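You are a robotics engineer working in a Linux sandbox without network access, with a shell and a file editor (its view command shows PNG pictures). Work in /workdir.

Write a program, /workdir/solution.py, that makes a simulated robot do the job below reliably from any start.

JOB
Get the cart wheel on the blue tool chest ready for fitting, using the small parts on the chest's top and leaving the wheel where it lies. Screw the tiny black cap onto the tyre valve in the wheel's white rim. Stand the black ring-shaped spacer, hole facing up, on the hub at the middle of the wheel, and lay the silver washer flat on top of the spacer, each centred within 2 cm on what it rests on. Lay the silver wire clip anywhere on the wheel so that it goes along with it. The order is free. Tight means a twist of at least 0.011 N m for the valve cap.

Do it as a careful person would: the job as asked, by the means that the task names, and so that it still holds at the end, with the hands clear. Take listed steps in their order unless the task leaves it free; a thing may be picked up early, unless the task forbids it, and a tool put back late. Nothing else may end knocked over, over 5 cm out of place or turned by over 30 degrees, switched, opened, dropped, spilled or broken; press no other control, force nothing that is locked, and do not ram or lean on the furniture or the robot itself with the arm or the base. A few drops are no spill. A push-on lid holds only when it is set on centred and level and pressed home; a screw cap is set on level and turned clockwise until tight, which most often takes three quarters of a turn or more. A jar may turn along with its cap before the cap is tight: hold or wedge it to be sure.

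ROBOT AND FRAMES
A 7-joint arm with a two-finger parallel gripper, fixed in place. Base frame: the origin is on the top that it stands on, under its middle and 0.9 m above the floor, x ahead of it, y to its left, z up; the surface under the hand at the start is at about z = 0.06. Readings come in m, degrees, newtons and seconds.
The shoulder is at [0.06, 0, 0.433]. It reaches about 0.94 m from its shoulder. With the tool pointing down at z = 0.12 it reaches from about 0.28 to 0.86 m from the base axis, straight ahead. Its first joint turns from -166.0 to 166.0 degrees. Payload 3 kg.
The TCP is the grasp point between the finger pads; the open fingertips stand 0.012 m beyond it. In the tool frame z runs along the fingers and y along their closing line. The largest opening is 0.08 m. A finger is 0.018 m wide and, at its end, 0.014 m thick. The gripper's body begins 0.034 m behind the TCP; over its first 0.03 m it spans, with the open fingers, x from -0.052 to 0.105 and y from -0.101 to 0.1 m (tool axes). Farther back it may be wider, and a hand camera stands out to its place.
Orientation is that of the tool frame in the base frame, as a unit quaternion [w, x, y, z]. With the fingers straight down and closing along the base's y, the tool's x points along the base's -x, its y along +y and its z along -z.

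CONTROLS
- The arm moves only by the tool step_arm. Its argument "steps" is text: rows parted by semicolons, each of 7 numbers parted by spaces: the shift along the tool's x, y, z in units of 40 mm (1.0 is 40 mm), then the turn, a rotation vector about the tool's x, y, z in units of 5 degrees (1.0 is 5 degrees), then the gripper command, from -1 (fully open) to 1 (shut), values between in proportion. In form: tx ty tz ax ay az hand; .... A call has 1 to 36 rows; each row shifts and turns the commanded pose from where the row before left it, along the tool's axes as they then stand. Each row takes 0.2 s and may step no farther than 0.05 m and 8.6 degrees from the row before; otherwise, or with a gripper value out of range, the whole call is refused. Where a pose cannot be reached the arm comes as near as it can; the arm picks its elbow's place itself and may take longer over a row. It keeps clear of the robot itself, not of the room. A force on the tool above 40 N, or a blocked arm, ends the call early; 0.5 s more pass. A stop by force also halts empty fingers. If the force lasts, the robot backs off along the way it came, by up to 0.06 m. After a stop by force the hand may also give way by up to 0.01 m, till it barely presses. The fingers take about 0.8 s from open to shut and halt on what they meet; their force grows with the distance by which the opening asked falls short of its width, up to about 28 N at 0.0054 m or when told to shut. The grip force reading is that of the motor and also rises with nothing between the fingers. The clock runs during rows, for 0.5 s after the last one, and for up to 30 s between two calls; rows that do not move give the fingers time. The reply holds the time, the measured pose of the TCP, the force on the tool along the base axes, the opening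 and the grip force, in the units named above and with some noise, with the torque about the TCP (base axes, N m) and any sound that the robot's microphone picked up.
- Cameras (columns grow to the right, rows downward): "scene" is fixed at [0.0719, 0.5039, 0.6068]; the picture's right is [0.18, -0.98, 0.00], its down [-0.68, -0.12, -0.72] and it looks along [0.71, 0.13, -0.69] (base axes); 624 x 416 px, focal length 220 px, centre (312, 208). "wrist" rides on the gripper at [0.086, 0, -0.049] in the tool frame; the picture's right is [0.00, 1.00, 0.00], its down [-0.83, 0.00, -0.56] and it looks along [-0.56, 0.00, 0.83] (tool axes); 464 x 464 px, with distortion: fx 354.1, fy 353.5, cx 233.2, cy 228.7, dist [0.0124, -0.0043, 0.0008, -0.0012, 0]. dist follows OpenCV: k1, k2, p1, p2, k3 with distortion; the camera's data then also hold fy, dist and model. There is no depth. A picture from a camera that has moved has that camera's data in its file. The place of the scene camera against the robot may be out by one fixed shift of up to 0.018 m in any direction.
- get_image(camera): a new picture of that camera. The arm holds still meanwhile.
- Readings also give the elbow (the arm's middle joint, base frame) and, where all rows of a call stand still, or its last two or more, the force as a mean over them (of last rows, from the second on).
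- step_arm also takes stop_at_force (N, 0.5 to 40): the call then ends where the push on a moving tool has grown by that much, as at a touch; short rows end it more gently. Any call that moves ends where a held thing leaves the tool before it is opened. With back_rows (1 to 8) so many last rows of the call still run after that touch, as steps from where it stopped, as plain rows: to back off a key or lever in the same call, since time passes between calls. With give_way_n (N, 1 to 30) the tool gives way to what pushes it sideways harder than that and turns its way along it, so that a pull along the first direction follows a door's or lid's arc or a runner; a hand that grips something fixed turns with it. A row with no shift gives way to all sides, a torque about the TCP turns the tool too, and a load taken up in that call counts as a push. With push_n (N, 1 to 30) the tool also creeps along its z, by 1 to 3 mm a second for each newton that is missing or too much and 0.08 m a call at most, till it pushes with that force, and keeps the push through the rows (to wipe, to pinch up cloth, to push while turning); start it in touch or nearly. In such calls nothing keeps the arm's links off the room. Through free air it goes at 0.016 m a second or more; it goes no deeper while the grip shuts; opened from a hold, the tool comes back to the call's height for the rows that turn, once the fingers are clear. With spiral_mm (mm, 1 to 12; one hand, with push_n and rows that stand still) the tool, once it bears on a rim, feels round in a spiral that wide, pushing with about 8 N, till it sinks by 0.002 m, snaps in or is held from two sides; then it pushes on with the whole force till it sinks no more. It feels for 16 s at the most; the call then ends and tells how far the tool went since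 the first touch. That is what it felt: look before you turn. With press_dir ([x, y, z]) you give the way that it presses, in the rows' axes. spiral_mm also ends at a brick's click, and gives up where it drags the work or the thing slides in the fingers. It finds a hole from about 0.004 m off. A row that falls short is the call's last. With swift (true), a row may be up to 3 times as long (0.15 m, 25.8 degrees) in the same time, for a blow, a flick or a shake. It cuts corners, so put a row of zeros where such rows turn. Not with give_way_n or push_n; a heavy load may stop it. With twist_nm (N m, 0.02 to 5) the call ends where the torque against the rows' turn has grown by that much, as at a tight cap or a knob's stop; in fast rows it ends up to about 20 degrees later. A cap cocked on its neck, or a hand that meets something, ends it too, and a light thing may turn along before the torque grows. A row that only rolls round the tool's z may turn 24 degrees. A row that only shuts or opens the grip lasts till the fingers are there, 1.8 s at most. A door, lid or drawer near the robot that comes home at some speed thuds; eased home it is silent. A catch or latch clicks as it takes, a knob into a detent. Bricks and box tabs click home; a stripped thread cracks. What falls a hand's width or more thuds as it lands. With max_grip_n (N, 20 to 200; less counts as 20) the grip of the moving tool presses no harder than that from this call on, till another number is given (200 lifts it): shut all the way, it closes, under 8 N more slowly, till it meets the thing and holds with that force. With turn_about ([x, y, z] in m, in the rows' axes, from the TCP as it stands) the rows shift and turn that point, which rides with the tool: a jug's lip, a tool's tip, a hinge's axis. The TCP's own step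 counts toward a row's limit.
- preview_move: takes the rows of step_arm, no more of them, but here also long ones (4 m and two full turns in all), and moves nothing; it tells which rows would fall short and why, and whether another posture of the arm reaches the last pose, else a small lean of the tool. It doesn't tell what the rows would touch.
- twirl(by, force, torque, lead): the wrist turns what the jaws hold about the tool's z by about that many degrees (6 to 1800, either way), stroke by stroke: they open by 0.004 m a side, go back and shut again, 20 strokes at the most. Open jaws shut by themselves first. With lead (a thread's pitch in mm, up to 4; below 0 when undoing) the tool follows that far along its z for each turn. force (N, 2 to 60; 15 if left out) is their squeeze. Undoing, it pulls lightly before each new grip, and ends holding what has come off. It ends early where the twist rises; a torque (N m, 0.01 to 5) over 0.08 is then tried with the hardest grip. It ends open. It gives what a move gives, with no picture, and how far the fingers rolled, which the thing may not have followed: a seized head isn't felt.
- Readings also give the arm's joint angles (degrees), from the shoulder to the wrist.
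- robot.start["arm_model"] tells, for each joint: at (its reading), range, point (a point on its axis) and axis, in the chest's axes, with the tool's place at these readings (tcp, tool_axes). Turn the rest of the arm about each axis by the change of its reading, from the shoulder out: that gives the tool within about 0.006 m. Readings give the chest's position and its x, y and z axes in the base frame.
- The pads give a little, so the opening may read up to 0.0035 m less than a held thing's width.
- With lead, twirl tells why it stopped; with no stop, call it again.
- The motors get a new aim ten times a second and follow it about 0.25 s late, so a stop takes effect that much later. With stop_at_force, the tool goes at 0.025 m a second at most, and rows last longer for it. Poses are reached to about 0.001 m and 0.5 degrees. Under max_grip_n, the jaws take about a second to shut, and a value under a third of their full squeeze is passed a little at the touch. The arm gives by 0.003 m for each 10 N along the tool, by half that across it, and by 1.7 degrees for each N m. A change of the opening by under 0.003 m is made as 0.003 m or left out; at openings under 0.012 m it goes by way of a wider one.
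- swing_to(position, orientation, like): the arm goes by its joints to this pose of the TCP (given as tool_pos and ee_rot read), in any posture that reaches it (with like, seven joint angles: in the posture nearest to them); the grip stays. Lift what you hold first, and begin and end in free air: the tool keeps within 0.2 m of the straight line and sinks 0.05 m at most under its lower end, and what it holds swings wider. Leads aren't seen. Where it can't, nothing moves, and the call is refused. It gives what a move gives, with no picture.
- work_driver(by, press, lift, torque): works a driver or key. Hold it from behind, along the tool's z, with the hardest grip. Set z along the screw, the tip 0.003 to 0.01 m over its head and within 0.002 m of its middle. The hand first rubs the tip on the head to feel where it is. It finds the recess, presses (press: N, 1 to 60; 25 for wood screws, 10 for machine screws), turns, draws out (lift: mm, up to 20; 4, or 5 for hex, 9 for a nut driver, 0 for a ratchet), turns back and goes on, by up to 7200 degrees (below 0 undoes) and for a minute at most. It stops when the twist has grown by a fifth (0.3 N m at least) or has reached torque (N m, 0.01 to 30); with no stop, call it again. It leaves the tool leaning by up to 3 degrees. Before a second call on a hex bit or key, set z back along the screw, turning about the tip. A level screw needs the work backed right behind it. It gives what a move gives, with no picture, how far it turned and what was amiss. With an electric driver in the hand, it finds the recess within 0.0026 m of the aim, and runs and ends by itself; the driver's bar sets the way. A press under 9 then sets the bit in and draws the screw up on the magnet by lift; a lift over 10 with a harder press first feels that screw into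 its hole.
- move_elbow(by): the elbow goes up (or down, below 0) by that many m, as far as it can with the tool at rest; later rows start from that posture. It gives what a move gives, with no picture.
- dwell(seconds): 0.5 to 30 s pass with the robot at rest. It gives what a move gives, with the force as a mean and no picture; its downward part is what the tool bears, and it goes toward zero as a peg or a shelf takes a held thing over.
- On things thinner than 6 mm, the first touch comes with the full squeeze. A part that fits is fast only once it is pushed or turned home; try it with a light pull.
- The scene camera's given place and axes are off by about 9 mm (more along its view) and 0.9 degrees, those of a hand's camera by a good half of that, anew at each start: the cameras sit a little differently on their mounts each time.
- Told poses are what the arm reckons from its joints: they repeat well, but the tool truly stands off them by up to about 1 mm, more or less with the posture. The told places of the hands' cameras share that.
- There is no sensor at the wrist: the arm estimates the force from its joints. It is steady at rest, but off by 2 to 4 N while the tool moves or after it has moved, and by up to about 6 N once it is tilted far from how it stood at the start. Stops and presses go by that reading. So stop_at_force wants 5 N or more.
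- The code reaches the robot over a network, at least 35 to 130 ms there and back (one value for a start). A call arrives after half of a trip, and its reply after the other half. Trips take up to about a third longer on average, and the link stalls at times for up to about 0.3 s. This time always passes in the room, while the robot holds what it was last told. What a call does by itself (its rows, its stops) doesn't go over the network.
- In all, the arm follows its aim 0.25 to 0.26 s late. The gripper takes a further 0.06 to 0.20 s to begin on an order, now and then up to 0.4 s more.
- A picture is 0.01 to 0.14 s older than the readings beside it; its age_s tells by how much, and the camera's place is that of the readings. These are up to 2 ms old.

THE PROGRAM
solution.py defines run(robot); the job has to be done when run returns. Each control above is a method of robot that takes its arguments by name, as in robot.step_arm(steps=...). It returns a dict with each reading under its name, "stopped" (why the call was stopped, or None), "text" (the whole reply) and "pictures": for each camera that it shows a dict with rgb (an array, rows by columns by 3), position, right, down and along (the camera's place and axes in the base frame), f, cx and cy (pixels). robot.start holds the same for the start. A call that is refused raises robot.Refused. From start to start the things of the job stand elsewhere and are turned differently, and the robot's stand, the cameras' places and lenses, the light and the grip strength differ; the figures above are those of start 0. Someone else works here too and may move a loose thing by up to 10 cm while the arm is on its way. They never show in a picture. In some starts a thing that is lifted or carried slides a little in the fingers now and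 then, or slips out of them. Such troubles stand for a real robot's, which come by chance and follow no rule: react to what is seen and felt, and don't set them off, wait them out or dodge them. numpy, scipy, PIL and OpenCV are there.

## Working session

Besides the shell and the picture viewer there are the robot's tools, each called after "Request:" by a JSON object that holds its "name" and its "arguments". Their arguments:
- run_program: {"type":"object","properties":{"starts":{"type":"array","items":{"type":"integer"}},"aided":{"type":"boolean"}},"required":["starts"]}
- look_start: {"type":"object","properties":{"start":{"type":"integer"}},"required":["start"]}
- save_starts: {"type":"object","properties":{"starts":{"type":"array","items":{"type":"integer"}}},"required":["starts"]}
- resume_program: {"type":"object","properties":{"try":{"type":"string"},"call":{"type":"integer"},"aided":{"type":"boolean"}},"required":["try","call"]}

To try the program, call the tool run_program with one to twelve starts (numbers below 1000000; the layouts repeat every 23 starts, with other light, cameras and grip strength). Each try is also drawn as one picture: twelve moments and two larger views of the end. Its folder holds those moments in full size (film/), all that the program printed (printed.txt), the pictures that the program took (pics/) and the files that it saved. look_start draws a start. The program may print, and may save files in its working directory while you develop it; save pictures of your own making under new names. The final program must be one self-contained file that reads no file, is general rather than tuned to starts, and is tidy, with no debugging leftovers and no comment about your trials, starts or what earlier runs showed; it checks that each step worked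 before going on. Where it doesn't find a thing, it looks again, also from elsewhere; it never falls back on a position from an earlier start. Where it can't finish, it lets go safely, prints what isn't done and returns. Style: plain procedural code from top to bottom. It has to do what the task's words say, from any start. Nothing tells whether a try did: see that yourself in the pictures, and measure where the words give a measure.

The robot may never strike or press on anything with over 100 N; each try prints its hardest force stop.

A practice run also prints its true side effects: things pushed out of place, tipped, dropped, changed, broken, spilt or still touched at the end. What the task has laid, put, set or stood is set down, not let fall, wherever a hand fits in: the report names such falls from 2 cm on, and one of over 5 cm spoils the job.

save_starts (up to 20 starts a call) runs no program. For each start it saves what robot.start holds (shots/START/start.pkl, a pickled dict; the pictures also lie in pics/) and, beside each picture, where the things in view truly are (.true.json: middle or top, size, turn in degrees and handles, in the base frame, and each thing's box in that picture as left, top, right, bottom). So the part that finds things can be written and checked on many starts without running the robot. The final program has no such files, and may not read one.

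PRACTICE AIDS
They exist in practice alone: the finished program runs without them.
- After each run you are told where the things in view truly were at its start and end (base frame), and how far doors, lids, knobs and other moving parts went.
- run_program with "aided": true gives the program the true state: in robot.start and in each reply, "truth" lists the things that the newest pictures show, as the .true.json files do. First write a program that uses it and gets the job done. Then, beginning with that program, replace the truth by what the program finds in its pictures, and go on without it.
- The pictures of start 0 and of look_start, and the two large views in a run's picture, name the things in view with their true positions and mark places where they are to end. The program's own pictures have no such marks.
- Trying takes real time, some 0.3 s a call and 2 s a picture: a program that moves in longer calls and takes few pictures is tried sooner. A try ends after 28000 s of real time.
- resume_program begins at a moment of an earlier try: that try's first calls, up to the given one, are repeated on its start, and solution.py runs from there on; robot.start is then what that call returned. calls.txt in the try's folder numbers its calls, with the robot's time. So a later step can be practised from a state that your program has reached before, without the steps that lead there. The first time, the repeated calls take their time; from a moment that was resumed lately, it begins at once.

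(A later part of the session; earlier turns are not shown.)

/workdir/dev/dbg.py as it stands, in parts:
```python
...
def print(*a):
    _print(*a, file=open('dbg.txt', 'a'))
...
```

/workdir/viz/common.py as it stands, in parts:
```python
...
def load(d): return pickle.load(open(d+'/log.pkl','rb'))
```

```bash
cd /workdir && cat dev/p4_plan.py dev/p5_job.py
```

```text
# ---------------------------------------------------------------- room for the hand

def hand_points(opening):
    """Points on the fingers, and on the gripper's body, its camera and the wrist, in the tool's axes."""
    fingers = [(x, side * (opening / 2 + y), z) for side in (-1, 1) for z, inner, outer in FINGER
               for y in np.linspace(inner, outer, 4) for x in np.linspace(-PAD, PAD, 5)]
    palm = itertools.product(np.linspace(-0.032, 0.032, 5), np.linspace(-0.102, 0.102, 15), (-0.034, -0.064))
    spine = [(x, y, z) for y in np.linspace(-0.03, 0.03, 5) for x, z in (
        (-0.052, -0.085), (-0.052, -0.064), (-0.052, -0.044), (-0.042, -0.044), (0.046, -0.05), (0.06, -0.05),
        (0.075, -0.034), (0.09, -0.045), (0.105, -0.056), (0.105, -0.08))]
    return np.array(fingers), np.vstack([list(palm), spine, ring(-0.1 * UP, 0.055, 12), ring(-0.16 * UP, 0.115, 24)])


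def skyline(s, points, margin, kind):
    """The height of whatever stands within a margin of these points, the part of this kind apart."""
    radial = gap(points, s['wheel'])
    heights = [s['top'] + np.interp(radial + aside, *WHEEL_SHAPE) - abs(aside) for aside in (-margin, 0.0, margin)]
    heights.append(s['top'] + LIP_H * (inside_lip(s['chest'], points) < margin))
    posts = [(valve_tip(s)[None], VALVE_R, valve_tip(s)[2] + 0.006 * ('cap' in s['done']))]
    posts += [(*outline(part), part['pos'][2] + stature(part)) for part in s['parts'].values() if part['kind'] != kind]
    for centres, radius, top in posts:
        heights.append(np.where(gap(points[:, None], centres).min(axis=1) < radius + margin, top, -np.inf))
    return np.max(heights, axis=0)


def lift_needed(s, pose, points, margin, kind):
    """How much higher the hand has to be for these points of it to clear what stands around."""
    points = on_hand(pose, points)
    return np.max(skyline(s, points, margin, kind) - points[:, 2])


def fits(s, pose, opening, margin, kind):
    """Whether the hand can come down to this pose from above."""
    turn = pose[3] - azimuth(pose)
    if not TURNS[0] <= turn <= TURNS[1] or pose[4] * heading(turn)[0] > np.interp(gap(pose, SHOULDER), *LEAN_OUT):
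        return False
    if min(reach_left(pose), reach_left(pose + HOVER * RISE)) < 0.002 + margin:
        return False
    fingers, body = hand_points(opening)
    return (lift_needed(s, pose, fingers, margin, kind) < 0.0005
            and lift_needed(s, pose, body, margin, kind) < -0.004)


def yaws_along(angle, place):
    """The yaws within the last joint's range that point along a line, either way."""
    return [yaw for yaw in angle % 180 + np.arange(-360, 361, 180) if TURNS[0] <= yaw - azimuth(place) <= TURNS[1]]


def grip_point(part, tilt, lift):
    """Where a part's middle is, in the tool's axes, with the pads centred on it and their lowest corner this high."""
    axes = attitude(0.0, tilt)
    pad = np.array(list(itertools.product(np.linspace(-PAD, PAD, 19), [0.0], np.linspace(-0.01, TIP, 24)))) @ axes.T
    foot = pad[:, 2].min() - lift
    touch = stature(part) / 2 + 0.001 if part['stance'] == 'lying' else stature(part)
    return axes.T @ at_height(pad[pad[:, 2] - foot < max(touch, lift + 0.001)].mean(axis=0), foot + stature(part) / 2)


def plan_grasp(s, part, liked_turn=180):
    """The most upright grasp that reaches a part and leaves room round the hand, or None."""
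    kind, away = part['kind'], azimuth(part['pos'])
    ways = [(away + turn, 2 * RADIUS[kind], 0) for turn in range(TURNS[0], TURNS[1], 10)]
    if kind == 'clip' or part['stance'] == 'lying':
        length = 0.049 if kind == 'clip' else HEIGHT[kind]
        ways = [(yaw, width, cost) for turn, width, cost in ((0, 2 * RADIUS[kind], 0), (90, length, 30))
                for yaw in yaws_along(part['angle'] + turn, part['pos'])]
    lifts = [0.0] if kind in FLAT else [0.0015] if part['stance'] == 'lying' else [0.002, 0.45 * HEIGHT[kind]]
    options = itertools.product(ways, range(-48, 33, 2), lifts, (0.0, -0.006, 0.006),
                                ((0.006, 0.007, 0), (0.005, 0.004, 10), (0.003, 0.002, 25)))

    def cost(option):
        (yaw, _, way_cost), tilt, lift, shift, (_, _, squeeze_cost) = option
        return abs(tilt) + 0.03 * abs(yaw - away - liked_turn) + way_cost + 1000 * lift + 3000 * abs(shift) + squeeze_cost
    points = {(tilt, lift): grip_point(part, tilt, lift) for tilt in range(-48, 33, 2) for lift in lifts}
    for (yaw, width, _), tilt, lift, shift, (play, margin, _) in sorted(options, key=cost):
        point = points[tilt, lift] + shift * attitude(0.0, tilt)[0]
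        pose = pose_for(point, middle(part), yaw, tilt)
        if fits(s, pose, width + 2 * play, margin, kind):
            return {'part': part, 'pose': pose, 'point': point, 'width': width, 'opening': width + 2 * play, 'swing': 0}
    return None


def plan_turn(s, part, margin=0.004):
    """A slanting grasp, and the swing of the hand that then tips a part over by a quarter turn; or None.

    The angle of a lying cap points to its closed end, which has to go up.
    """
    kind, lying = part['kind'], part['stance'] == 'lying'
    yaws = yaws_along(part['angle'], part['pos']) if lying else azimuth(part['pos']) + np.arange(-100, 201, 15)
    for (tilt, swing), yaw in itertools.product(((-48, 76), (30, -78), (-42, 70), (24, -72), (-36, 66), (18, -66)), yaws):
        lean = np.sin(np.radians(tilt))
        aside = np.sign(lean) * max(PAD - (stature(part) / 2 - 0.001) / abs(lean), 0.0)
        point = np.array([aside, 0.0, TIP - 0.004 * (kind == 'spacer')])
        pose, opening = pose_for(point, middle(part), yaw, tilt), 2 * RADIUS[kind] + 0.01
        wrong_way = kind == 'cap' and lying and swing * heading(yaw) @ heading(part['angle']) < 0
        if not wrong_way and fits(s, pose, opening, margin, kind):
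            return {'part': part, 'pose': pose, 'point': point, 'width': 2 * RADIUS[kind], 'opening': opening, 'swing': swing}
    return None


def free_place(s, grasp):
    """A clear place on the mat for a held part: how it will rest there, and the hand's pose that sets it down.

    A part that has yet to be tipped over gets a place and a heading that allow it.
    """
    part, (yaw, tilt), swing = grasp['part'], grasp['pose'][3:], grasp['swing']
    if swing:
        part = dict(part, stance='upright' if part['stance'] == 'lying' else 'lying', angle=yaw + 180 * (swing < 0))
    places = level_grid(at_height(s['chest'], s['top']), 0.4, 0.02).reshape(-1, 3)
    places = places[(gap(places, SHOULDER) > 0.4) & (gap(places, SHOULDER) < 0.78)]
    for room in (0.06, 0.035):
        clear = places[skyline(s, places, room, part['kind']) < s['top'] + 0.001]
        for turn, place in sorted(itertools.product(range(-180, 181, 30), clear),
                                  key=lambda option: abs(option[0]) + 1000 * gap(option[1], part['pos'])):
            moved = dict(part, pos=place, angle=part['angle'] + turn)
            pose = pose_for(grasp['point'], middle(moved), yaw + turn, tilt + swing)
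            if fits(s, pose + 0.003 * RISE, grasp['opening'], 0.008, part['kind']) and (
                    part['stance'] == 'upright' or plan_turn(s, moved, 0.012)):
                return moved, pose
    raise Failed('there is no free place for it on the chest')


# ---------------------------------------------------------------- handling

def holding(s):
    return s['held'] is not None and abs(s['reading']['gripper_width'] - s['held']['width'] + 0.0015) < 0.003


def lower(s, pose, beyond=0.004):
    """Go down to where a touch is expected, gently at the end; returns how far above it the touch came."""
    stopped = hand_pose(s)[2] > pose[2] + 0.007 and move(s, pose + 0.004 * RISE, step=0.005, stop_at_force=7)
    stopped = stopped or move(s, pose - beyond * RISE, step=0.0015, stop_at_force=5)
    if s['held'] and not holding(s):
        raise Failed('it slipped from the fingers')
    return hand_pose(s)[2] - pose[2] if stopped else None


def grip(s, grasp):
    """Come down round a part and close the fingers on it."""
    pose, kind = grasp['pose'], grasp['part']['kind']
    s['opening'] = grasp['opening']
    travel(s, pose + HOVER * RISE)
    go(s, pose + 0.003 * (kind in FLAT) * RISE, step=0.005, stop_at_force=8)
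    if kind in FLAT:
        # The fingertips are on the ground once the hand stays behind its aim.
        for depth in (0.0015, 0.003, 0.0045):
            go(s, pose - depth * RISE, step=0.002)
            above = hand_pose(s)[2] - pose[2]
            if above + depth > 0.0012:
                break
        go(s, pose + above * RISE)
    set_opening(s, 0.0, max_grip_n=200 if kind in FLAT else 20)
    s['held'] = grasp
    note(s, 'gripped')  # DEBUG
    if not holding(s):
        raise Failed('the fingers missed it')
    if kind not in FLAT:
        set_opening(s, 0.0, max_grip_n=200)


def carry(s, pose):
    """Take the held part to just above a pose, going no higher than the things on the way ask for."""
    grasp, start = s['held'], hand_pose(s)
    part = grasp['part']
    centres, radius = outline(part)
    load = np.vstack([ring(centre + z * UP, radius, 8) for centre in centres for z in (0.0, stature(part))])
    points = np.vstack([*hand_points(grasp['width']), (load - grasp['pose'][:3]) @ attitude(*grasp['pose'][3:])])
    way = np.linspace(start, pose, 3 * int(max(gap(start, pose) / 0.03, np.linalg.norm((pose - start)[3:]) / 7) + 1) + 1)
    way = np.array([within_reach(p, 0.002) for p in way])
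    heights = maximum_filter1d([p[2] + lift_needed(s, p, points, 0.008, part['kind']) + 0.008 for p in way], 5)
    for i, j in itertools.combinations(range(len(way)), 2):
        heights[i:j + 1] = np.maximum(heights[i:j + 1], np.linspace(heights[i], heights[j], j - i + 1))
    way[:, 2] = heights
    go(s, *way[::3], step=0.045)
    if not holding(s):
        raise Failed('it slipped from the fingers')


def back_off(s):
    """Raise the hand clear of what it has just touched."""
    pose = within_reach(hand_pose(s) + 0.03 * RISE, 0.001)
    if all(move(s, pose, step=0.01) for _ in range(3)):
        raise Failed('the hand is stuck')


def let_go(s):
    set_opening(s, s['reading']['gripper_width'] + 0.009)
    s['held'] = None
    back_off(s)


def set_down(s, pose):
    """Lower the held part till it rests, at about this pose of the hand, and let go."""
    touch = lower(s, pose, 0.005)
    note(s, 'touch %s' % touch)  # DEBUG
    if touch is None or touch > 0.012:
        raise Failed('it did not come to rest where it should')
    let_go(s)


def move_on_mat(s, grasp):
    """Pick a part up and set it down at a free place, tipped over if the grasp has a swing."""
    moved, pose = free_place(s, grasp)
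    grip(s, grasp)
    carry(s, pose)
    set_down(s, pose)
    s['parts'][moved['kind']] = moved


# ---------------------------------------------------------------- finding and taking a part

SURVEYS = (((180, -25), [(0.12, -0.1), (0.24, -0.1), (0.24, 0.1), (0.12, 0.1)]),
           ((90, -5), [(x, y) for y in (-0.12, 0.12) for x in (0.24, 0.08, -0.08, -0.24)]),
           ((0, -5), [(x, y) for y in (0.12, -0.12) for x in (-0.24, -0.08, 0.08, 0.24)]))


def survey(s, slant, places):
    """Views of places on the chest, given in its own axes."""
    middle, along, across = at_height(s['chest'], s['top']), heading(s['chest'][2]), heading(s['chest'][2] + 90)
    return [look_at(s, middle + x * along + y * across, *slant, 0.28) for x, y in places]


def note_parts(s, views):
    """Remember the best sight of each loose part in these views; returns the kinds that were seen."""
    loose = set(RADIUS) - s['done']
    sights = [part for view in views for part in parts_on_mat(s, view, loose).values()]
    for part in sorted(sights, key=lambda part: part['score']):
        s['parts'][part['kind']] = part
    return {part['kind'] for part in sights}


def search(s, kind):
    """Look the chest over, from one side after another, till a part is found."""
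    for slant, places in SURVEYS:
        for first in range(0, len(places), 4):
            if kind in note_parts(s, survey(s, slant, places[first:first + 4])):
                return
    raise Failed('it was not found')


def take(s, kind):
    """Get a part into the fingers."""
    liked_turn = 180
    for _ in range(6):
        if kind not in s['parts']:
            search(s, kind)
        grasp = plan_grasp(s, s['parts'][kind], liked_turn)
        if grasp is None:
            raise Failed('there is no room to grip it')
        s['opening'] = grasp['opening']
        travel(s, grasp['pose'] + HOVER * RISE)
        if kind not in note_parts(s, [look(s)]):
            del s['parts'][kind]
            liked_turn = (liked_turn + 200) % 300 - 110
            continue
        fresh = plan_grasp(s, s['parts'][kind], grasp['pose'][3] - azimuth(grasp['pose']))
        if fresh and gap(fresh['pose'], grasp['pose']) < 0.012 and abs(fresh['pose'][3] - grasp['pose'][3]) < 25:
            return grip(s, fresh)
    raise Failed('it could not be seen from close by')


# ---------------------------------------------------------------- the job

def wheel_in_place(s, view):
    """Whether the white rim's edge runs where it was measured."""
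    edge = [ring(np.zeros(3), RIM_R + aside, 96) for aside in (-0.002, 0.002)]
    held = contrasts(view, edge, s['wheel'] + RIM_H * UP, 0.25)
    print('wheel check', np.sum(held > 0.5), np.sum(held != 0))  # DEBUG
    return np.sum(held > 0.5) > 0.6 * np.sum(held != 0)


def bring_to_wheel(s, places):
    """Carry the held part to just above the first of these (point, yaw) that the hand fits at; returns that pose."""
    grasp = s['held']
    for point, yaw in places:
        pose = pose_for(grasp['point'], middle(dict(grasp['part'], pos=point)), yaw, grasp['pose'][4])
        if fits(s, pose + 0.003 * RISE, grasp['width'], 0.001, grasp['part']['kind']):
            carry(s, pose)
            if not wheel_in_place(s, look(s)):
                raise Failed('the wheel has moved')
            return pose
    raise Failed('there is no room for the hand at the wheel')


def any_yaw(s, point):
    """The point with all yaws, those nearest to the present one first."""
    return [(point, s['held']['pose'][3] + turn) for turn in sorted(range(-180, 181, 15), key=abs)]


def fit_cap(s):
    """Seat the held cap on the valve and turn it tight."""
    point = s['held']['point']
    pose = bring_to_wheel(s, any_yaw(s, valve_tip(s)))
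    touch = lower(s, pose, 0.008)
    note(s, 'touch %s' % touch)  # DEBUG
    if touch is None:
        raise Failed('it missed the valve')
    send_rows(s, [[0.0] * 6] * 10, push_n=5, spiral_mm=4, press_dir=list(attitude(*pose[3:]).T @ -UP))
    s['aim'] = None
    foot = on_hand(hand_pose(s), point)
    note(s, 'spiral %s' % (foot - valve_tip(s)))  # DEBUG
    look(s, 'seated')  # DEBUG
    set_opening(s, 0.018)
    s['held'] = None
    go(s, np.r_[at_height(valve_tip(s), foot[2] + 0.0168), pose[3], 0.0], step=0.002)
    for _ in range(8):
        reading = command(s, 'twirl', by=360, force=10, torque=0.03, lead=0.8)
        s['aim'] = None
        note(s, 'twirl %s' % reading.get('fingers rolled'))  # DEBUG
        if reading['stopped']:
            break
    look(s, 'tight')  # DEBUG
    back_off(s)


def stand_spacer(s):
    set_down(s, bring_to_wheel(s, any_yaw(s, s['wheel'] + HUB_H * UP)))
    s['parts']['spacer'] = dict(s['parts']['spacer'], pos=s['wheel'] + HUB_H * UP)


def lay_washer(s):
    foot = s['parts']['spacer']['pos'] + HEIGHT['spacer'] * UP
    set_down(s, bring_to_wheel(s, any_yaw(s, foot)))
    s['parts']['washer'] = dict(s['parts']['washer'], pos=foot)


def lay_clip(s):
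    """Lay the held clip along the tyre's crest, on the side that it came from."""
    part, yaw = s['held']['part'], s['held']['pose'][3]
    side = bearing(part['pos'] - s['wheel'])
    places = [(s['wheel'] + CREST_R * heading(side + aside) + TYRE_H * UP, turned)
              for aside in (0, 30, -30, 60, -60)
              for turned in sorted(yaws_along(side + aside + 90 + yaw - part['angle'], s['wheel']), key=lambda y: abs(y - yaw))]
    pose = bring_to_wheel(s, places)
    foot = on_hand(pose, s['held']['point'])
    set_down(s, pose)
    s['parts']['clip'] = dict(part, pos=foot, angle=part['angle'] + pose[3] - yaw)


STEPS = {'cap': fit_cap, 'spacer': stand_spacer, 'washer': lay_washer, 'clip': lay_clip}


def run(robot):
    s = {'robot': robot, 'reading': robot.start, 'aim': None, 'opening': 0.08, 'mount': np.zeros(6),
         'top': NOMINAL_TOP, 'parts': {}, 'done': set(), 'held': None}
    views = measure_wheel(s)
    s['chest'] = fit_chest(s, [s['scene']] + views)[0]
    views = survey(s, *SURVEYS[0])
    s['chest'] = fit_chest(s, views, s['chest'])[0]
    note_parts(s, views)
    for kind, step in STEPS.items():
        for attempt in range(3):
            try:
                take(s, kind)
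                step(s)
                s['done'].add(kind)
                if kind == 'cap':
                    del s['parts'][kind]
                look_at(s, s['wheel'] + HUB_H * UP, 180, -5, 0.2)
                break
            except Failed as failure:
                note(s, 'FAILED %s %s' % (kind, failure))  # DEBUG
                look(s, 'failed')  # DEBUG
                s['held'] = None
                s['opening'] = 0.04
                back_off(s)
                for turn in (180, 90):
                    note_parts(s, [look_at(s, at_height(hand_pose(s), s['top']), turn, -5, 0.25)])
    for turn in (180, 90, 0):  # DEBUG
        look_at(s, s['wheel'] + HUB_H * UP, turn, 5, 0.25)  # DEBUG
```

```bash
cd /workdir && cat dev/p3_new.py dev/dbg.py dev/build.sh dev/x3.py dev/x4.py
```

```text
# ---------------------------------------------------------------- the small parts

def clip_wire(angle, flip, count):
    """Points along the clip's wire and its directions there."""
    lengths = np.r_[0, np.cumsum(np.linalg.norm(np.diff(CLIP_WIRE, axis=0), axis=1))]
    along = np.linspace(0.001, lengths[-1] - 0.001, count)
    wire = np.column_stack([np.interp(along, lengths, CLIP_WIRE[:, k]) for k in (0, 1)]) * [1, flip]
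    wire = wire @ np.array([heading(angle), heading(angle + 90)])
    return wire, np.gradient(wire, axis=0)


def stature(part):
    return 2 * RADIUS[part['kind']] if part['stance'] == 'lying' else HEIGHT[part['kind']]


def outline(part):
    """Level discs that cover a part: their centres and their radius."""
    if part['kind'] == 'clip':
        return part['pos'] + clip_wire(part['angle'], part['flip'], 20)[0], 0.002
    return part['pos'][None], np.hypot(RADIUS[part['kind']], HEIGHT[part['kind']] / 2 * (part['stance'] == 'lying'))


def visible_edges(part, eye):
    """Points on the edges that a part shows to an eye, from its pos, and short stretches along them."""
    kind, middle = part['kind'], stature(part) / 2 * UP
    if kind == 'clip':
        wire, along = clip_wire(part['angle'], part['flip'], 30)
        aside = np.cross(along, UP) * HEIGHT[kind] / 2 / np.linalg.norm(along, axis=1, keepdims=True)
        return middle + np.vstack([wire - aside, wire + aside]), np.vstack([along, along])
    sight = eye - part['pos'] - middle
    axis = heading(part['angle']) if part['stance'] == 'lying' else UP
    end = axis * HEIGHT[kind] / 2 * (1 if axis @ sight > 0 else -1)
    side = np.cross(axis, sight) / (np.linalg.norm(np.cross(axis, sight)) + 1e-9)
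    turns = np.radians(np.arange(7.5, 360, 15))[:, None]
    spokes = np.cos(turns) * side + np.sin(turns) * np.cross(side, axis)
    chords = np.cross(spokes, axis) * np.radians(15)
    edges = [(end + RADIUS[kind] * spokes, RADIUS[kind] * chords)]
    if kind != 'cap' and abs(axis @ sight) > 0.3 * np.linalg.norm(sight):
        edges.append((end + HOLE_R * spokes, HOLE_R * chords))
    facing = spokes @ sight > RADIUS[kind]
    if kind != 'washer' and facing.any():
        edges.append((RADIUS[kind] * spokes[facing] - end, RADIUS[kind] * chords[facing]))
        steps = np.linspace(-5 / 6, 5 / 6, 6)[:, None] * end
        edges += [(steps + way * RADIUS[kind] * side, np.tile(end / 3, (6, 1))) for way in (-1, 1)]
        if part['stance'] == 'lying':
            # The shine on its back runs along it.
            edges += [(steps + RADIUS[kind] * spoke, np.tile(end / BAND, (6, 1))) for spoke in spokes[facing][1::2]]
    points, stretches = (np.vstack(column) for column in zip(*edges))
    return middle + points, stretches


def grain(view):
    """The direction of the edges in a view, as complex numbers of twice their angle, near 1 in size where clear."""
    level = np.sqrt(np.exp(view['tone']))
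    slope = cv2.Sobel(level, cv2.CV_32F, 0, 1) - 1j * cv2.Sobel(level, cv2.CV_32F, 1, 0)
    power = np.abs(slope) ** 2
    return np.nan_to_num(slope ** 2 / (power + FLOOR * np.nanmedian(power))).astype(np.complex64)
FLOOR = 6; BAND = 12

def smoothed(field, sigma):
    return cv2.GaussianBlur(np.dstack([field.real, field.imag]), (0, 0), sigma)


def alignment(view, field, part, places):
    """How well the view's edges follow those of a part at these places, and the share of them in sight."""
    points, stretches = visible_edges(part, view['origin'])
    runs = project(view, part['pos'] + points + stretches) - project(view, part['pos'] + points)
    runs = runs[:, 0] + 1j * runs[:, 1]
    length = np.abs(runs) + 1e-6
    wanted = runs ** 2 / length / length.sum()
    pixels = project(view, places[:, None] + points)
    seen = cv2.remap(field, pixels, None, cv2.INTER_LINEAR)
    return seen[..., 0] @ wanted.real + seen[..., 1] @ wanted.imag, np.isfinite(sample(view['tone'], pixels)) @ length / length.sum()


def stances(kind, place):
    part = {'kind': kind, 'pos': place, 'stance': 'upright', 'angle': 0.0, 'flip': 1}
    if kind == 'clip':
        return [dict(part, angle=angle, flip=flip) for angle in range(0, 360, 10) for flip in (-1, 1)]
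    return [part] + [dict(part, stance='lying', angle=angle) for angle in range(0, 180, 15) if kind != 'washer']


def match(views, trials, half):
    """The best fit, within `half` metres, of one of these placings of a part."""
    fields = [grain(view) if 'grain' not in view else view['grain'] for view in views]
    pixels = [np.linalg.norm(view['origin'] - trials[0]['pos']) / view['lens'][0, 0] for view in views]
    for blur, span, cell, turn, keep in ((0.001, half, 0.0015, 5, 3), (0.0005, 0.0015, 0.0005, 2, 1), (0.0003, 0.0005, 0.00025, 0, 1)):
        soft = [smoothed(field, max(blur / pixel, 0.5)) for field, pixel in zip(fields, pixels)]
        fits = []
        for trial in trials:
            places = level_grid(trial['pos'], span, cell).reshape(-1, 3)
            total, sight = np.sum([alignment(view, field, trial, places) for view, field in zip(views, soft)], axis=0)
            score = total / np.maximum(sight, 1.0)
            fits.append(dict(trial, pos=places[score.argmax()], score=float(score.max()), sight=float(sight[score.argmax()])))
        fits = sorted(fits, key=lambda fit: -fit['score'])[:keep]
        trials = [dict(fit, angle=fit['angle'] + k * turn) for fit in fits for k in (-1, 0, 1)]
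    return fits[0]


import pickle, sys, traceback, copy
np.set_printoptions(precision=4, suppress=True, linewidth=200)
LOG = []
SHORT = {'valve cap': 'cap', 'wheel spacer': 'spacer', 'axle washer': 'washer', 'axle clip': 'clip', 'cart wheel': 'wheel'}
_look = look
def look(s, tag=None):
    r = s['robot'].get_image(camera='wrist')
    class One:
        def get_image(self, camera): return r
    view = _look(dict(s, robot=One()))
    f = sys._getframe(1)
    while f.f_code.co_name in ('look_at', '<listcomp>'): f = f.f_back
    LOG.append(dict(tag=tag or f.f_code.co_name, pic=r['pictures']['wrist'], truth=r.get('truth', []),
                    reading={k: v for k, v in s['reading'].items() if k not in ('pictures', 'truth')},
                    state={k: copy.deepcopy(v) for k, v in s.items() if k not in ('robot', 'reading', 'scene')}))
    line = 'LOOK %d %s t=%.0f' % (len(LOG) - 1, LOG[-1]['tag'], s['reading']['time_s'])
    if s.get('held'):
        for t in r.get('truth', []):
            if SHORT.get(t['name']) == s['held']['part']['kind']:
                pos, axes = tool_frame(s)
                line += ' inhand %s want %s tilt %s' % ((1000 * axes.T @ (np.array(t['centre']) - pos)).round(1), (1000*s['held']['point']).round(1), t.get('tilt'))
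    print(line)
    return view
_print = print
def print(*a):
    _print(*a, file=open('dbg.txt', 'a'))
def short(t): return t and t.split(';')[0].replace('the force on the tool changed by as much as was asked', 'touch').replace('stopped in ', '')[:70]
def note(s, text):
    r = s['reading']
    print('%6.1f %s | pos %s ang %s w %.4f F %s stop %s' % (r['time_s'], text, np.array(r['tool_pos']), np.round(hand_pose(s)[3:]), r['gripper_width'], np.array(r['ft_force']), short(r.get('stopped'))))
_command = command
def command(s, name, **arguments):
    r = _command(s, name, **arguments)
    extra = {k: v for k, v in r.items() if k not in s['robot'].start and k not in ('stopped', 'text', 'pictures', 'truth')}
    if r['stopped'] or 'heard' in extra: print('  %.1f %s STOP %s %s' % (r['time_s'], name, short(r['stopped']), {k: v for k, v in extra.items() if k in ('heard', 'fingers rolled') or 'went' in k}))
    return r
_run = run
def run(robot):
    try:
        _run(robot)
    except Exception:
        print(traceback.format_exc()); _print('EXCEPTION', traceback.format_exc().splitlines()[-1])
    finally:
        pickle.dump(LOG, open('log.pkl', 'wb'))
#!/bin/sh
# build.sh dbg|final
cd /workdir
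if [ "$1" = final ]; then cat dev/p1_core.py dev/p2_wheel.py dev/p3_parts.py dev/p4_plan.py dev/p5_job.py | grep -v '# DEBUG' > solution.py
else cat dev/p1_core.py dev/p2_wheel.py dev/p3_parts.py dev/p4_plan.py dev/p5_job.py dev/dbg.py $2 > solution.py; fi
python -m py_compile solution.py && rm -rf __pycache__ && wc -l solution.py


def true_part(s, kind):
    for t in LOG[-1]['truth']:
        if SHORT.get(t['name']) == kind:
            stance = 'upright' if kind in FLAT or t['tilt'] < 40 else 'inverted' if t['tilt'] > 140 else 'lying'
            if kind == 'spacer' and stance == 'inverted': stance = 'upright'
            part = dict(kind=kind, stance=stance, angle=t['yaw'] + 90, flip=1, score=1, pos=np.array(t['centre']))
            z = t['centre'][2] - stature(part) / 2
            part['pos'][2] = s['top'] if abs(z - s['top']) < 0.003 else s['top'] + 0.047 if abs(z - s['top'] - 0.047) < 0.003 else z
            return part


def shots(s, point, tag, poses=((180, -5, 0.2), (90, -5, 0.2), (0, -5, 0.2), (-60, -30, 0.2))):
    for turn, tilt, d in poses:
        pose = pose_for(CAMERA_AT + d * CAMERA_ALONG, point, azimuth(point) + turn, tilt)
        s['opening'] = 0.06
        travel(s, within_reach(pose, 0.015))
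        look(s, tag)


def locate(s, kind, near):
    old = s['parts'].get(kind)
    middle_, along, across = at_height(s['chest'], s['top']), heading(s['chest'][2]), heading(s['chest'][2] + 90)
    for p in [near, s['wheel'] + 0.06 * UP] + [middle_ + x * along + y * across for x in (0.24, 0.08, -0.08, -0.24) for y in (-0.14, 0.14)]:
        shots(s, p, 'seek', [(180, -25, 0.25)])
        part = true_part(s, kind)
        if part:
            if old and old['stance'] == 'lying' == part['stance'] and heading(old['angle']) @ heading(part['angle']) < 0: part['angle'] += 180
            s['parts'][kind] = part
            print('located', part)
            return part
    raise Failed('lost')


def recover(s, kind, near):
    for _ in range(7):
        part = locate(s, kind, near)
        shots(s, part['pos'], '%s %s' % (kind, part['stance']))
        on_mat = part['pos'][2] < s['top'] + 0.01
        if part['stance'] == 'upright' and on_mat and plan_grasp(s, part): return
        grasp = part['stance'] != 'upright' and plan_turn(s, part) or plan_grasp(s, part)
        if not grasp: raise Failed('no grasp')
        print('grasp', grasp['pose'], grasp['swing'], grasp['point'], grasp['width'])
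        try: move_on_mat(s, grasp)
        except Failed as e:
            note(s, 'FAILED %r' % e); s['held'] = None; s['opening'] = 0.04; back_off(s)
        near = s['parts'][kind]['pos']


def drop_at(s, kind, p):
    part = locate(s, kind, s['parts'][kind]['pos'])
    g = plan_grasp(s, part, 180)
    grip(s, g)
    tilt = g['pose'][4]
    yaw = azimuth(p) + (120 if abs(tilt) > 10 else float(np.clip(g['pose'][3] - azimuth(p), -60, 180)))
    carry(s, pose_for(g['point'], p + stature(part) / 2 * UP, yaw, tilt))
    pose = hand_pose(s); pose[2] = max(pose[2], p[2] + 0.015); pose[4] += rng.uniform(-25, 5) * (kind not in FLAT)
    s['opening'] = g['width'] + 0.012
    move(s, pose + np.r_[rng.uniform(-0.01, 0.01, 2), 0.01, 0, 0], step=0.006) if pose[2] - hand_pose(s)[2] < 0.01 else None
    s['held'] = None
    back_off(s)
    del s['parts'][kind]


def drop_at(s, kind, p):
    part = locate(s, kind, s['parts'][kind]['pos'])
    g = plan_grasp(s, part, 180)
    grip(s, g)
    tilt = g['pose'][4]
    yaw = azimuth(p) + (120 if abs(tilt) > 10 else float(np.clip(g['pose'][3] - azimuth(p), -60, 180)))
    carry(s, pose_for(g['point'], p + stature(part) / 2 * UP, yaw, tilt))
    pose = hand_pose(s); pose[2] = max(pose[2] + 0.004, p[2] + 0.015); pose[4] += rng.uniform(-25, -5) * (kind not in FLAT) * np.sign(tilt + 10)
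    go(s, pose)
    set_opening(s, g['width'] + 0.012)
    s['held'] = None
    back_off(s)
    del s['parts'][kind]


def _run(robot):
    global rng
    s = {'robot': robot, 'reading': robot.start, 'aim': None, 'opening': 0.08, 'mount': np.zeros(6),
         'top': NOMINAL_TOP, 'parts': {}, 'done': set(), 'held': None}
    views = measure_wheel(s)
    s['chest'] = fit_chest(s, [s['scene']] + views)[0]
    views = survey(s, *SURVEYS[0])
    s['chest'] = fit_chest(s, views, s['chest'])[0]
    note_parts(s, views)
    rng = np.random.default_rng(int(abs(s['mount'][0]) * 1e7))
    def trial(kind, radius, height):
        for _ in range(2):
            try:
                side = bearing(s['parts'][kind]['pos'] - s['wheel']) if radius > 0.16 else rng.uniform(0, 360)
                p = s['wheel'] + radius * heading(side) + height * UP
                print('DROP', kind, radius)
                drop_at(s, kind, p)
                break
            except (Failed, KeyError, TypeError) as e:
                note(s, 'FAILED %r' % e); s['held'] = None; s['opening'] = 0.04; back_off(s)
        try: recover(s, kind, at_height(p, s['top'] + 0.06 * (radius < 0.16)))
        except (Failed, KeyError, TypeError, NameError) as e:
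            note(s, 'GAVE UP %r' % e); s['held'] = None; s['opening'] = 0.04; back_off(s)
    for kind in ('cap', 'spacer'):
        trial(kind, 0.19, 0.07)
        trial(kind, rng.choice([0.035, 0.055, 0.07, 0.12]), 0.085)
    trial('washer', rng.choice([0.03, 0.055, 0.08, 0.1]), 0.1)
    trial('clip', rng.choice([0.09, 0.11, 0.15]), 0.09)


def _run(robot):
    s = {'robot': robot, 'reading': robot.start, 'aim': None, 'opening': 0.06, 'top': 0.06, 'mount': np.zeros(6)}
    def show(tag): print(tag, '%.1f' % s['reading']['time_s'], hand_pose(s), np.round(s['reading']['joint angles']), s['reading']['elbow'], s['reading']['stopped'])
    show('start')
    r = command(s, 'move_elbow', by=0.3); show('elbow'); print(r['text'][:600])
    for k in range(2):
        here = hand_pose(s)
        turn = float(np.clip(here[3] - azimuth(here), -100, 190)) if k == 0 else 0
        pose = within_reach(np.r_[here[:2], 0.3, azimuth(here) + turn, 0.0], 0.05)
        x, y, z, w = Rotation.from_matrix(attitude(*pose[3:])).as_quat()
        r = command(s, 'swing_to', position=list(pose[:3]), orientation=[w, x, y, z], like=[azimuth(pose), 20, 0, 120, 0, 40, -turn])
        show('swing'); print(r['text'][:900])
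```

```bash
cd /workdir && cat viz/common.py viz/crop.py viz/pick.py viz/tn.py viz/to.py viz/lg.sh; ls runs; python - <<'E'
import pickle,glob,collections
for f in sorted(glob.glob('runs/0[12][09]_*/log.pkl')):
    L=pickle.load(open(f,'rb'))
    print(f,len(L),dict(collections.Counter(l['tag'] for l in L)))
E
nproc; free -g
```

```text
for f in ('p1_core','p2_wheel','p3_parts'): exec(open(f'dev/{f}.py').read())
import pickle, glob, sys, time
from collections import defaultdict
sys.path.insert(0,'viz'); from mont import montage
np.set_printoptions(precision=4, suppress=True, linewidth=160)
NAME={'valve cap':'cap','wheel spacer':'spacer','axle washer':'washer','axle clip':'clip','cart wheel':'wheel'}
def view_of(l,**over):
    class R:
        def get_image(self,camera): return {'pictures':{'wrist':l['pic']}}
    s=dict(l['state'],robot=R(),reading=l['reading']); s.setdefault('mount',np.zeros(6)); s.update(over); return s,look(s)
def load(d): return pickle.load(open(d+'/log.pkl','rb'))
exec(open('viz/common.py').read())
# crop.py cols gamma kind run:tag ...   crops round the kind's true/known place
ims=[];labs=[]
for a in sys.argv[4:]:
    r,tag=a.split(':'); L=load(glob.glob('runs/%s_start%s'%tuple(r.split('_')))[0])
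    for j,l in enumerate(L):
        if l['tag']!=tag and str(j) not in tag.split(','): continue
        s,v=view_of(l); kind=sys.argv[3]
        t=[t for t in l['truth'] if NAME.get(t['name'])==kind]
        p=np.array(t[0]['centre']) if t else s['parts'][kind]['pos'] if kind in s['parts'] else None
        if p is None: continue
        u=project(v,p[None])[0]; h=int((0.02 if kind=='cap' else 0.036)*354/np.linalg.norm(p-v['origin']))
        im=cv2.getRectSubPix(v['rgb'],(2*h,2*h),tuple(map(float,u)))
        im=((im[:,:,::-1].clip(0,255)/255.)**float(sys.argv[2])*255).astype(np.uint8)
        ims.append(cv2.resize(im,(200,200),interpolation=cv2.INTER_CUBIC)); labs.append('%s %d %s'%(r[4:],j,t and (t[0]['tilt'],int(t[0]['yaw']))))
montage(ims,int(sys.argv[1]),'viz/m.png',labs)
import sys,pickle,numpy as np; sys.path.insert(0,'viz'); from mont import montage
import glob,cv2
# usage: pick.py cols gamma scale run:idx,idx ...
ims=[];labs=[]
for a in sys.argv[4:]:
    r,ii=a.split(':'); L=pickle.load(open(glob.glob('runs/%s_start%s'%tuple(r.split('_')))[0]+'/log.pkl','rb'))
    for i in ii.split(','):
        for j in ([int(i)] if i.lstrip('-').isdigit() else [k for k,l in enumerate(L) if l['tag']==i]):
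            im=((L[j]['pic']['rgb'][:,:,::-1]/255.)**float(sys.argv[2])*255).astype(np.uint8)
            ims.append(cv2.resize(im,None,fx=float(sys.argv[3]),fy=float(sys.argv[3]),interpolation=cv2.INTER_AREA)); labs.append('%s %d %s'%(r,j,L[j]['tag']))
montage(ims,int(sys.argv[1]),'viz/m.png',labs)
exec(open('viz/common.py').read()); exec(open('dev/p3_new.py').read())
import warnings; warnings.simplefilter('ignore')
if len(sys.argv)>1: exec(sys.argv[1])
def true_part(l,kind):
    t=[t for t in l['truth'] if NAME.get(t['name'])==kind]
    if not t: return None
    t=t[0]; return np.array([*t['centre'][:2],t['centre'][2]-(RADIUS[kind] if t['tilt']==90 and kind!='clip' else HEIGHT[kind]/2)]), t['tilt'], t['yaw']+90
for r,tag,kinds in [('019_31','cap lying','cap'),('019_37','cap lying','cap'),('019_31','cap inverted','cap'),('019_37','cap inverted','cap'),('019_31','spacer lying','spacer'),('019_37','spacer lying','spacer'),
   ('019_31','wheel','cap spacer washer clip'),('019_37','wheel','spacer clip'),('019_33','wheel','washer clip'),('019_25','wheel','washer clip'),('019_28','wheel','washer clip'),('019_35','wheel','washer clip')]:
    L=[l for l in load(glob.glob('runs/%s_start%s'%tuple(r.split('_')))[0]) if l['tag']==tag]
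    V=[view_of(l)[1] for l in L]
    for v in V: v['grain']=grain(v)
    for kind in kinds.split():
        p,tilt,yaw=[x for x in (true_part(l,kind) for l in L) if x][0]
        t=time.time(); out=[]
        for vs in [V[:3]]+[[v] for v in V]:
            m=match(vs,stances(kind,p+[.003,-.002,0]),0.012)
            out.append('%.2f%s%3d e%.1f'%(m['score'],m['stance'][0],m['angle']%180,1000*gap(m['pos'],p)))
        other={'cap':'spacer','spacer':'cap','washer':'spacer','clip':'washer'}[kind]
        m=match(V[:3],stances(other,p),0.015); m2=match(V[:3],stances(kind,p+[.04,0,0]),0.012)
        print(r,tag,kind,tilt,yaw%180,'|',' | '.join(out),'|| as',other,'%.2f'%m['score'],'aside %.2f'%m2['score'],'%.1fs'%(time.time()-t))
exec(open('viz/common.py').read()); exec(open('dev/p3_new.py').read())
import warnings; warnings.simplefilter('ignore')
def true_part(l,kind):
    t=[t for t in l['truth'] if NAME.get(t['name'])==kind]
    if not t: return None
    t=t[0]; return np.array([*t['centre'][:2],t['foot_top_z'][0]]), t['tilt'], t['yaw']
ims=[];labs=[]
for r,tag,kind in [('019_31','cap lying','cap'),('019_37','cap lying','cap'),('019_31','spacer lying','spacer'),('019_37','spacer lying','spacer')]:
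    L=[l for l in load(glob.glob('runs/%s_start%s'%tuple(r.split('_')))[0]) if l['tag']==tag]
    V=[view_of(l)[1] for l in L]
    p,tilt,yaw=[x for x in (true_part(l,kind) for l in L) if x][0]
    print(L[0]['state']['top'], p, L[0]['state']['mount'])
    part=dict(kind=kind,pos=p,stance='lying',angle=yaw+90,flip=1)
    for v in V:
        u=project(v,(p+stature(part)/2*UP)[None])[0]; h=int((0.014 if kind=='cap' else 0.028)*354/np.linalg.norm(p-v['origin'])); k=200/(2*h)
        im=cv2.getRectSubPix(v['rgb'],(2*h,2*h),tuple(map(float,u)))
        im=cv2.resize(((im[:,:,::-1].clip(0,255)/255.)**0.6*255).astype(np.uint8),(200,200),interpolation=cv2.INTER_CUBIC)
        g=grain(v); hsv=np.dstack([(np.angle(g)+np.pi)/2/np.pi*180,np.full(g.shape,255),np.abs(g)*255]).astype(np.uint8)
        gi=cv2.resize(cv2.getRectSubPix(cv2.cvtColor(hsv,cv2.COLOR_HSV2BGR),(2*h,2*h),tuple(map(float,u))),(200,200),interpolation=cv2.INTER_CUBIC)
        for q in project(v,p+visible_edges(part,v['origin'])[0]):
            for I in (im,gi): cv2.circle(I,tuple(((q-u)*k+99.5).round().astype(int)),1,(0,0,255) if I is im else (255,255,255),-1)
        ims+=[im,gi]; labs+=[r,'']
montage(ims,8,'viz/m.png',labs)
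#!/bin/sh
# lg.sh RUN start...   condensed log
r=$1; shift
for k in "$@"; do echo == $k; grep -v 'LOOK\|STOP row [0-9]*: touch\|^  File\|^    \S\|^ *[~^]*$' runs/${r}_start$k/dbg.txt | sed "s/'kind': //; s/'stance': //; s/'flip': 1, //; s/'score': 1, //; s/array//; s/ stop None//; s/ F \[[^]]*\]//; s/np.float64//g; s/\(touch -\?0\.[0-9]\{4\}\)[0-9e-]*/\1/" | cut -c1-150; done
002_start1
004_start13
005_start13
006_start13
007_start13
008_start13
009_start13
010_start2
011_start13
012_start13
013_start1
013_start25
014_start23
014_start26
014_start27
014_start28
014_start30
014_start31
014_start33
014_start34
014_start35
014_start37
014_start43
014_start45
015_start23
016_start25
016_start27
016_start28
016_start30
016_start33
016_start34
017_start31
017_start33
018_start27
018_start28
018_start30
018_start34
019_start25
019_start28
019_start31
019_start33
019_start35
019_start37
020_start25
020_start28
020_start31
020_start33
020_start35
020_start37
020_start43
020_start45
021_start33
022_start28
runs/010_start2/log.pkl 24 {'clip': 2, 'touch': 1, 'grip': 3, 'up': 3, 'over': 3, 'down': 3, 'left': 3, 'wheel spacer': 2, 'low': 2, 'axle washer': 2}
runs/019_start25/log.pkl 24 {'find_wheel': 1, 'measure_wheel': 6, 'survey': 4, 'hover': 8, 'wheel': 5}
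runs/019_start28/log.pkl 24 {'find_wheel': 1, 'measure_wheel': 6, 'survey': 4, 'hover': 8, 'wheel': 5}
runs/019_start31/log.pkl 36 {'find_wheel': 1, 'measure_wheel': 6, 'survey': 4, 'hover': 8, 'cap lying': 4, 'cap inverted': 4, 'spacer lying': 4, 'wheel': 5}
runs/019_start33/log.pkl 25 {'find_wheel': 2, 'measure_wheel': 6, 'survey': 4, 'hover': 8, 'wheel': 5}
runs/019_start35/log.pkl 24 {'find_wheel': 1, 'measure_wheel': 6, 'survey': 4, 'hover': 8, 'wheel': 5}
runs/019_start37/log.pkl 36 {'find_wheel': 1, 'measure_wheel': 6, 'survey': 4, 'hover': 8, 'cap lying': 4, 'cap inverted': 4, 'spacer lying': 4, 'wheel': 5}
runs/020_start25/log.pkl 133 {'find_wheel': 1, 'measure_wheel': 6, 'survey': 4, 'seek': 34, 'cap lying': 8, 'cap inverted': 20, 'cap upright': 12, 'spacer lying': 36, 'spacer upright': 4, 'washer upright': 4, 'clip upright': 4}
runs/020_start28/log.pkl 133 {'find_wheel': 1, 'measure_wheel': 6, 'survey': 4, 'seek': 94, 'cap inverted': 4, 'cap lying': 4, 'cap upright': 12, 'spacer lying': 8}
runs/020_start31/log.pkl 57 {'find_wheel': 1, 'measure_wheel': 6, 'survey': 4, 'seek': 14, 'cap lying': 8, 'cap upright': 4, 'spacer lying': 8, 'spacer upright': 4, 'washer upright': 8}
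runs/020_start33/log.pkl 20 {'find_wheel': 2, 'measure_wheel': 6, 'survey': 4, 'seek': 4, 'cap lying': 4}
runs/020_start35/log.pkl 71 {'find_wheel': 1, 'measure_wheel': 6, 'survey': 4, 'seek': 40, 'cap inverted': 8, 'spacer upright': 4, 'spacer lying': 8}
runs/020_start37/log.pkl 79 {'find_wheel': 1, 'measure_wheel': 6, 'survey': 4, 'seek': 24, 'cap lying': 24, 'cap inverted': 8, 'cap upright': 8, 'spacer upright': 4}
runs/020_start43/log.pkl 93 {'find_wheel': 1, 'measure_wheel': 6, 'survey': 4, 'seek': 22, 'cap lying': 40, 'cap inverted': 8, 'cap upright': 4, 'spacer lying': 4, 'spacer upright': 4}
runs/020_start45/log.pkl 68 {'find_wheel': 1, 'measure_wheel': 6, 'survey': 4, 'seek': 17, 'cap lying': 4, 'cap upright': 12, 'spacer upright': 12, 'washer upright': 8, 'clip upright': 4}
2
               total        used        free      shared  buff/cache   available
Mem:               3           0           3           0           0           3
Swap:              0           0           0
```

```bash
cd /workdir && python viz/crop.py 8 0.6 cap "020_31:cap lying" "020_33:cap lying" "020_45:cap lying" "020_28:cap lying" "020_28:cap inverted" "020_25:cap lying" "020_35:cap inverted"
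```

```text
(no output)
```

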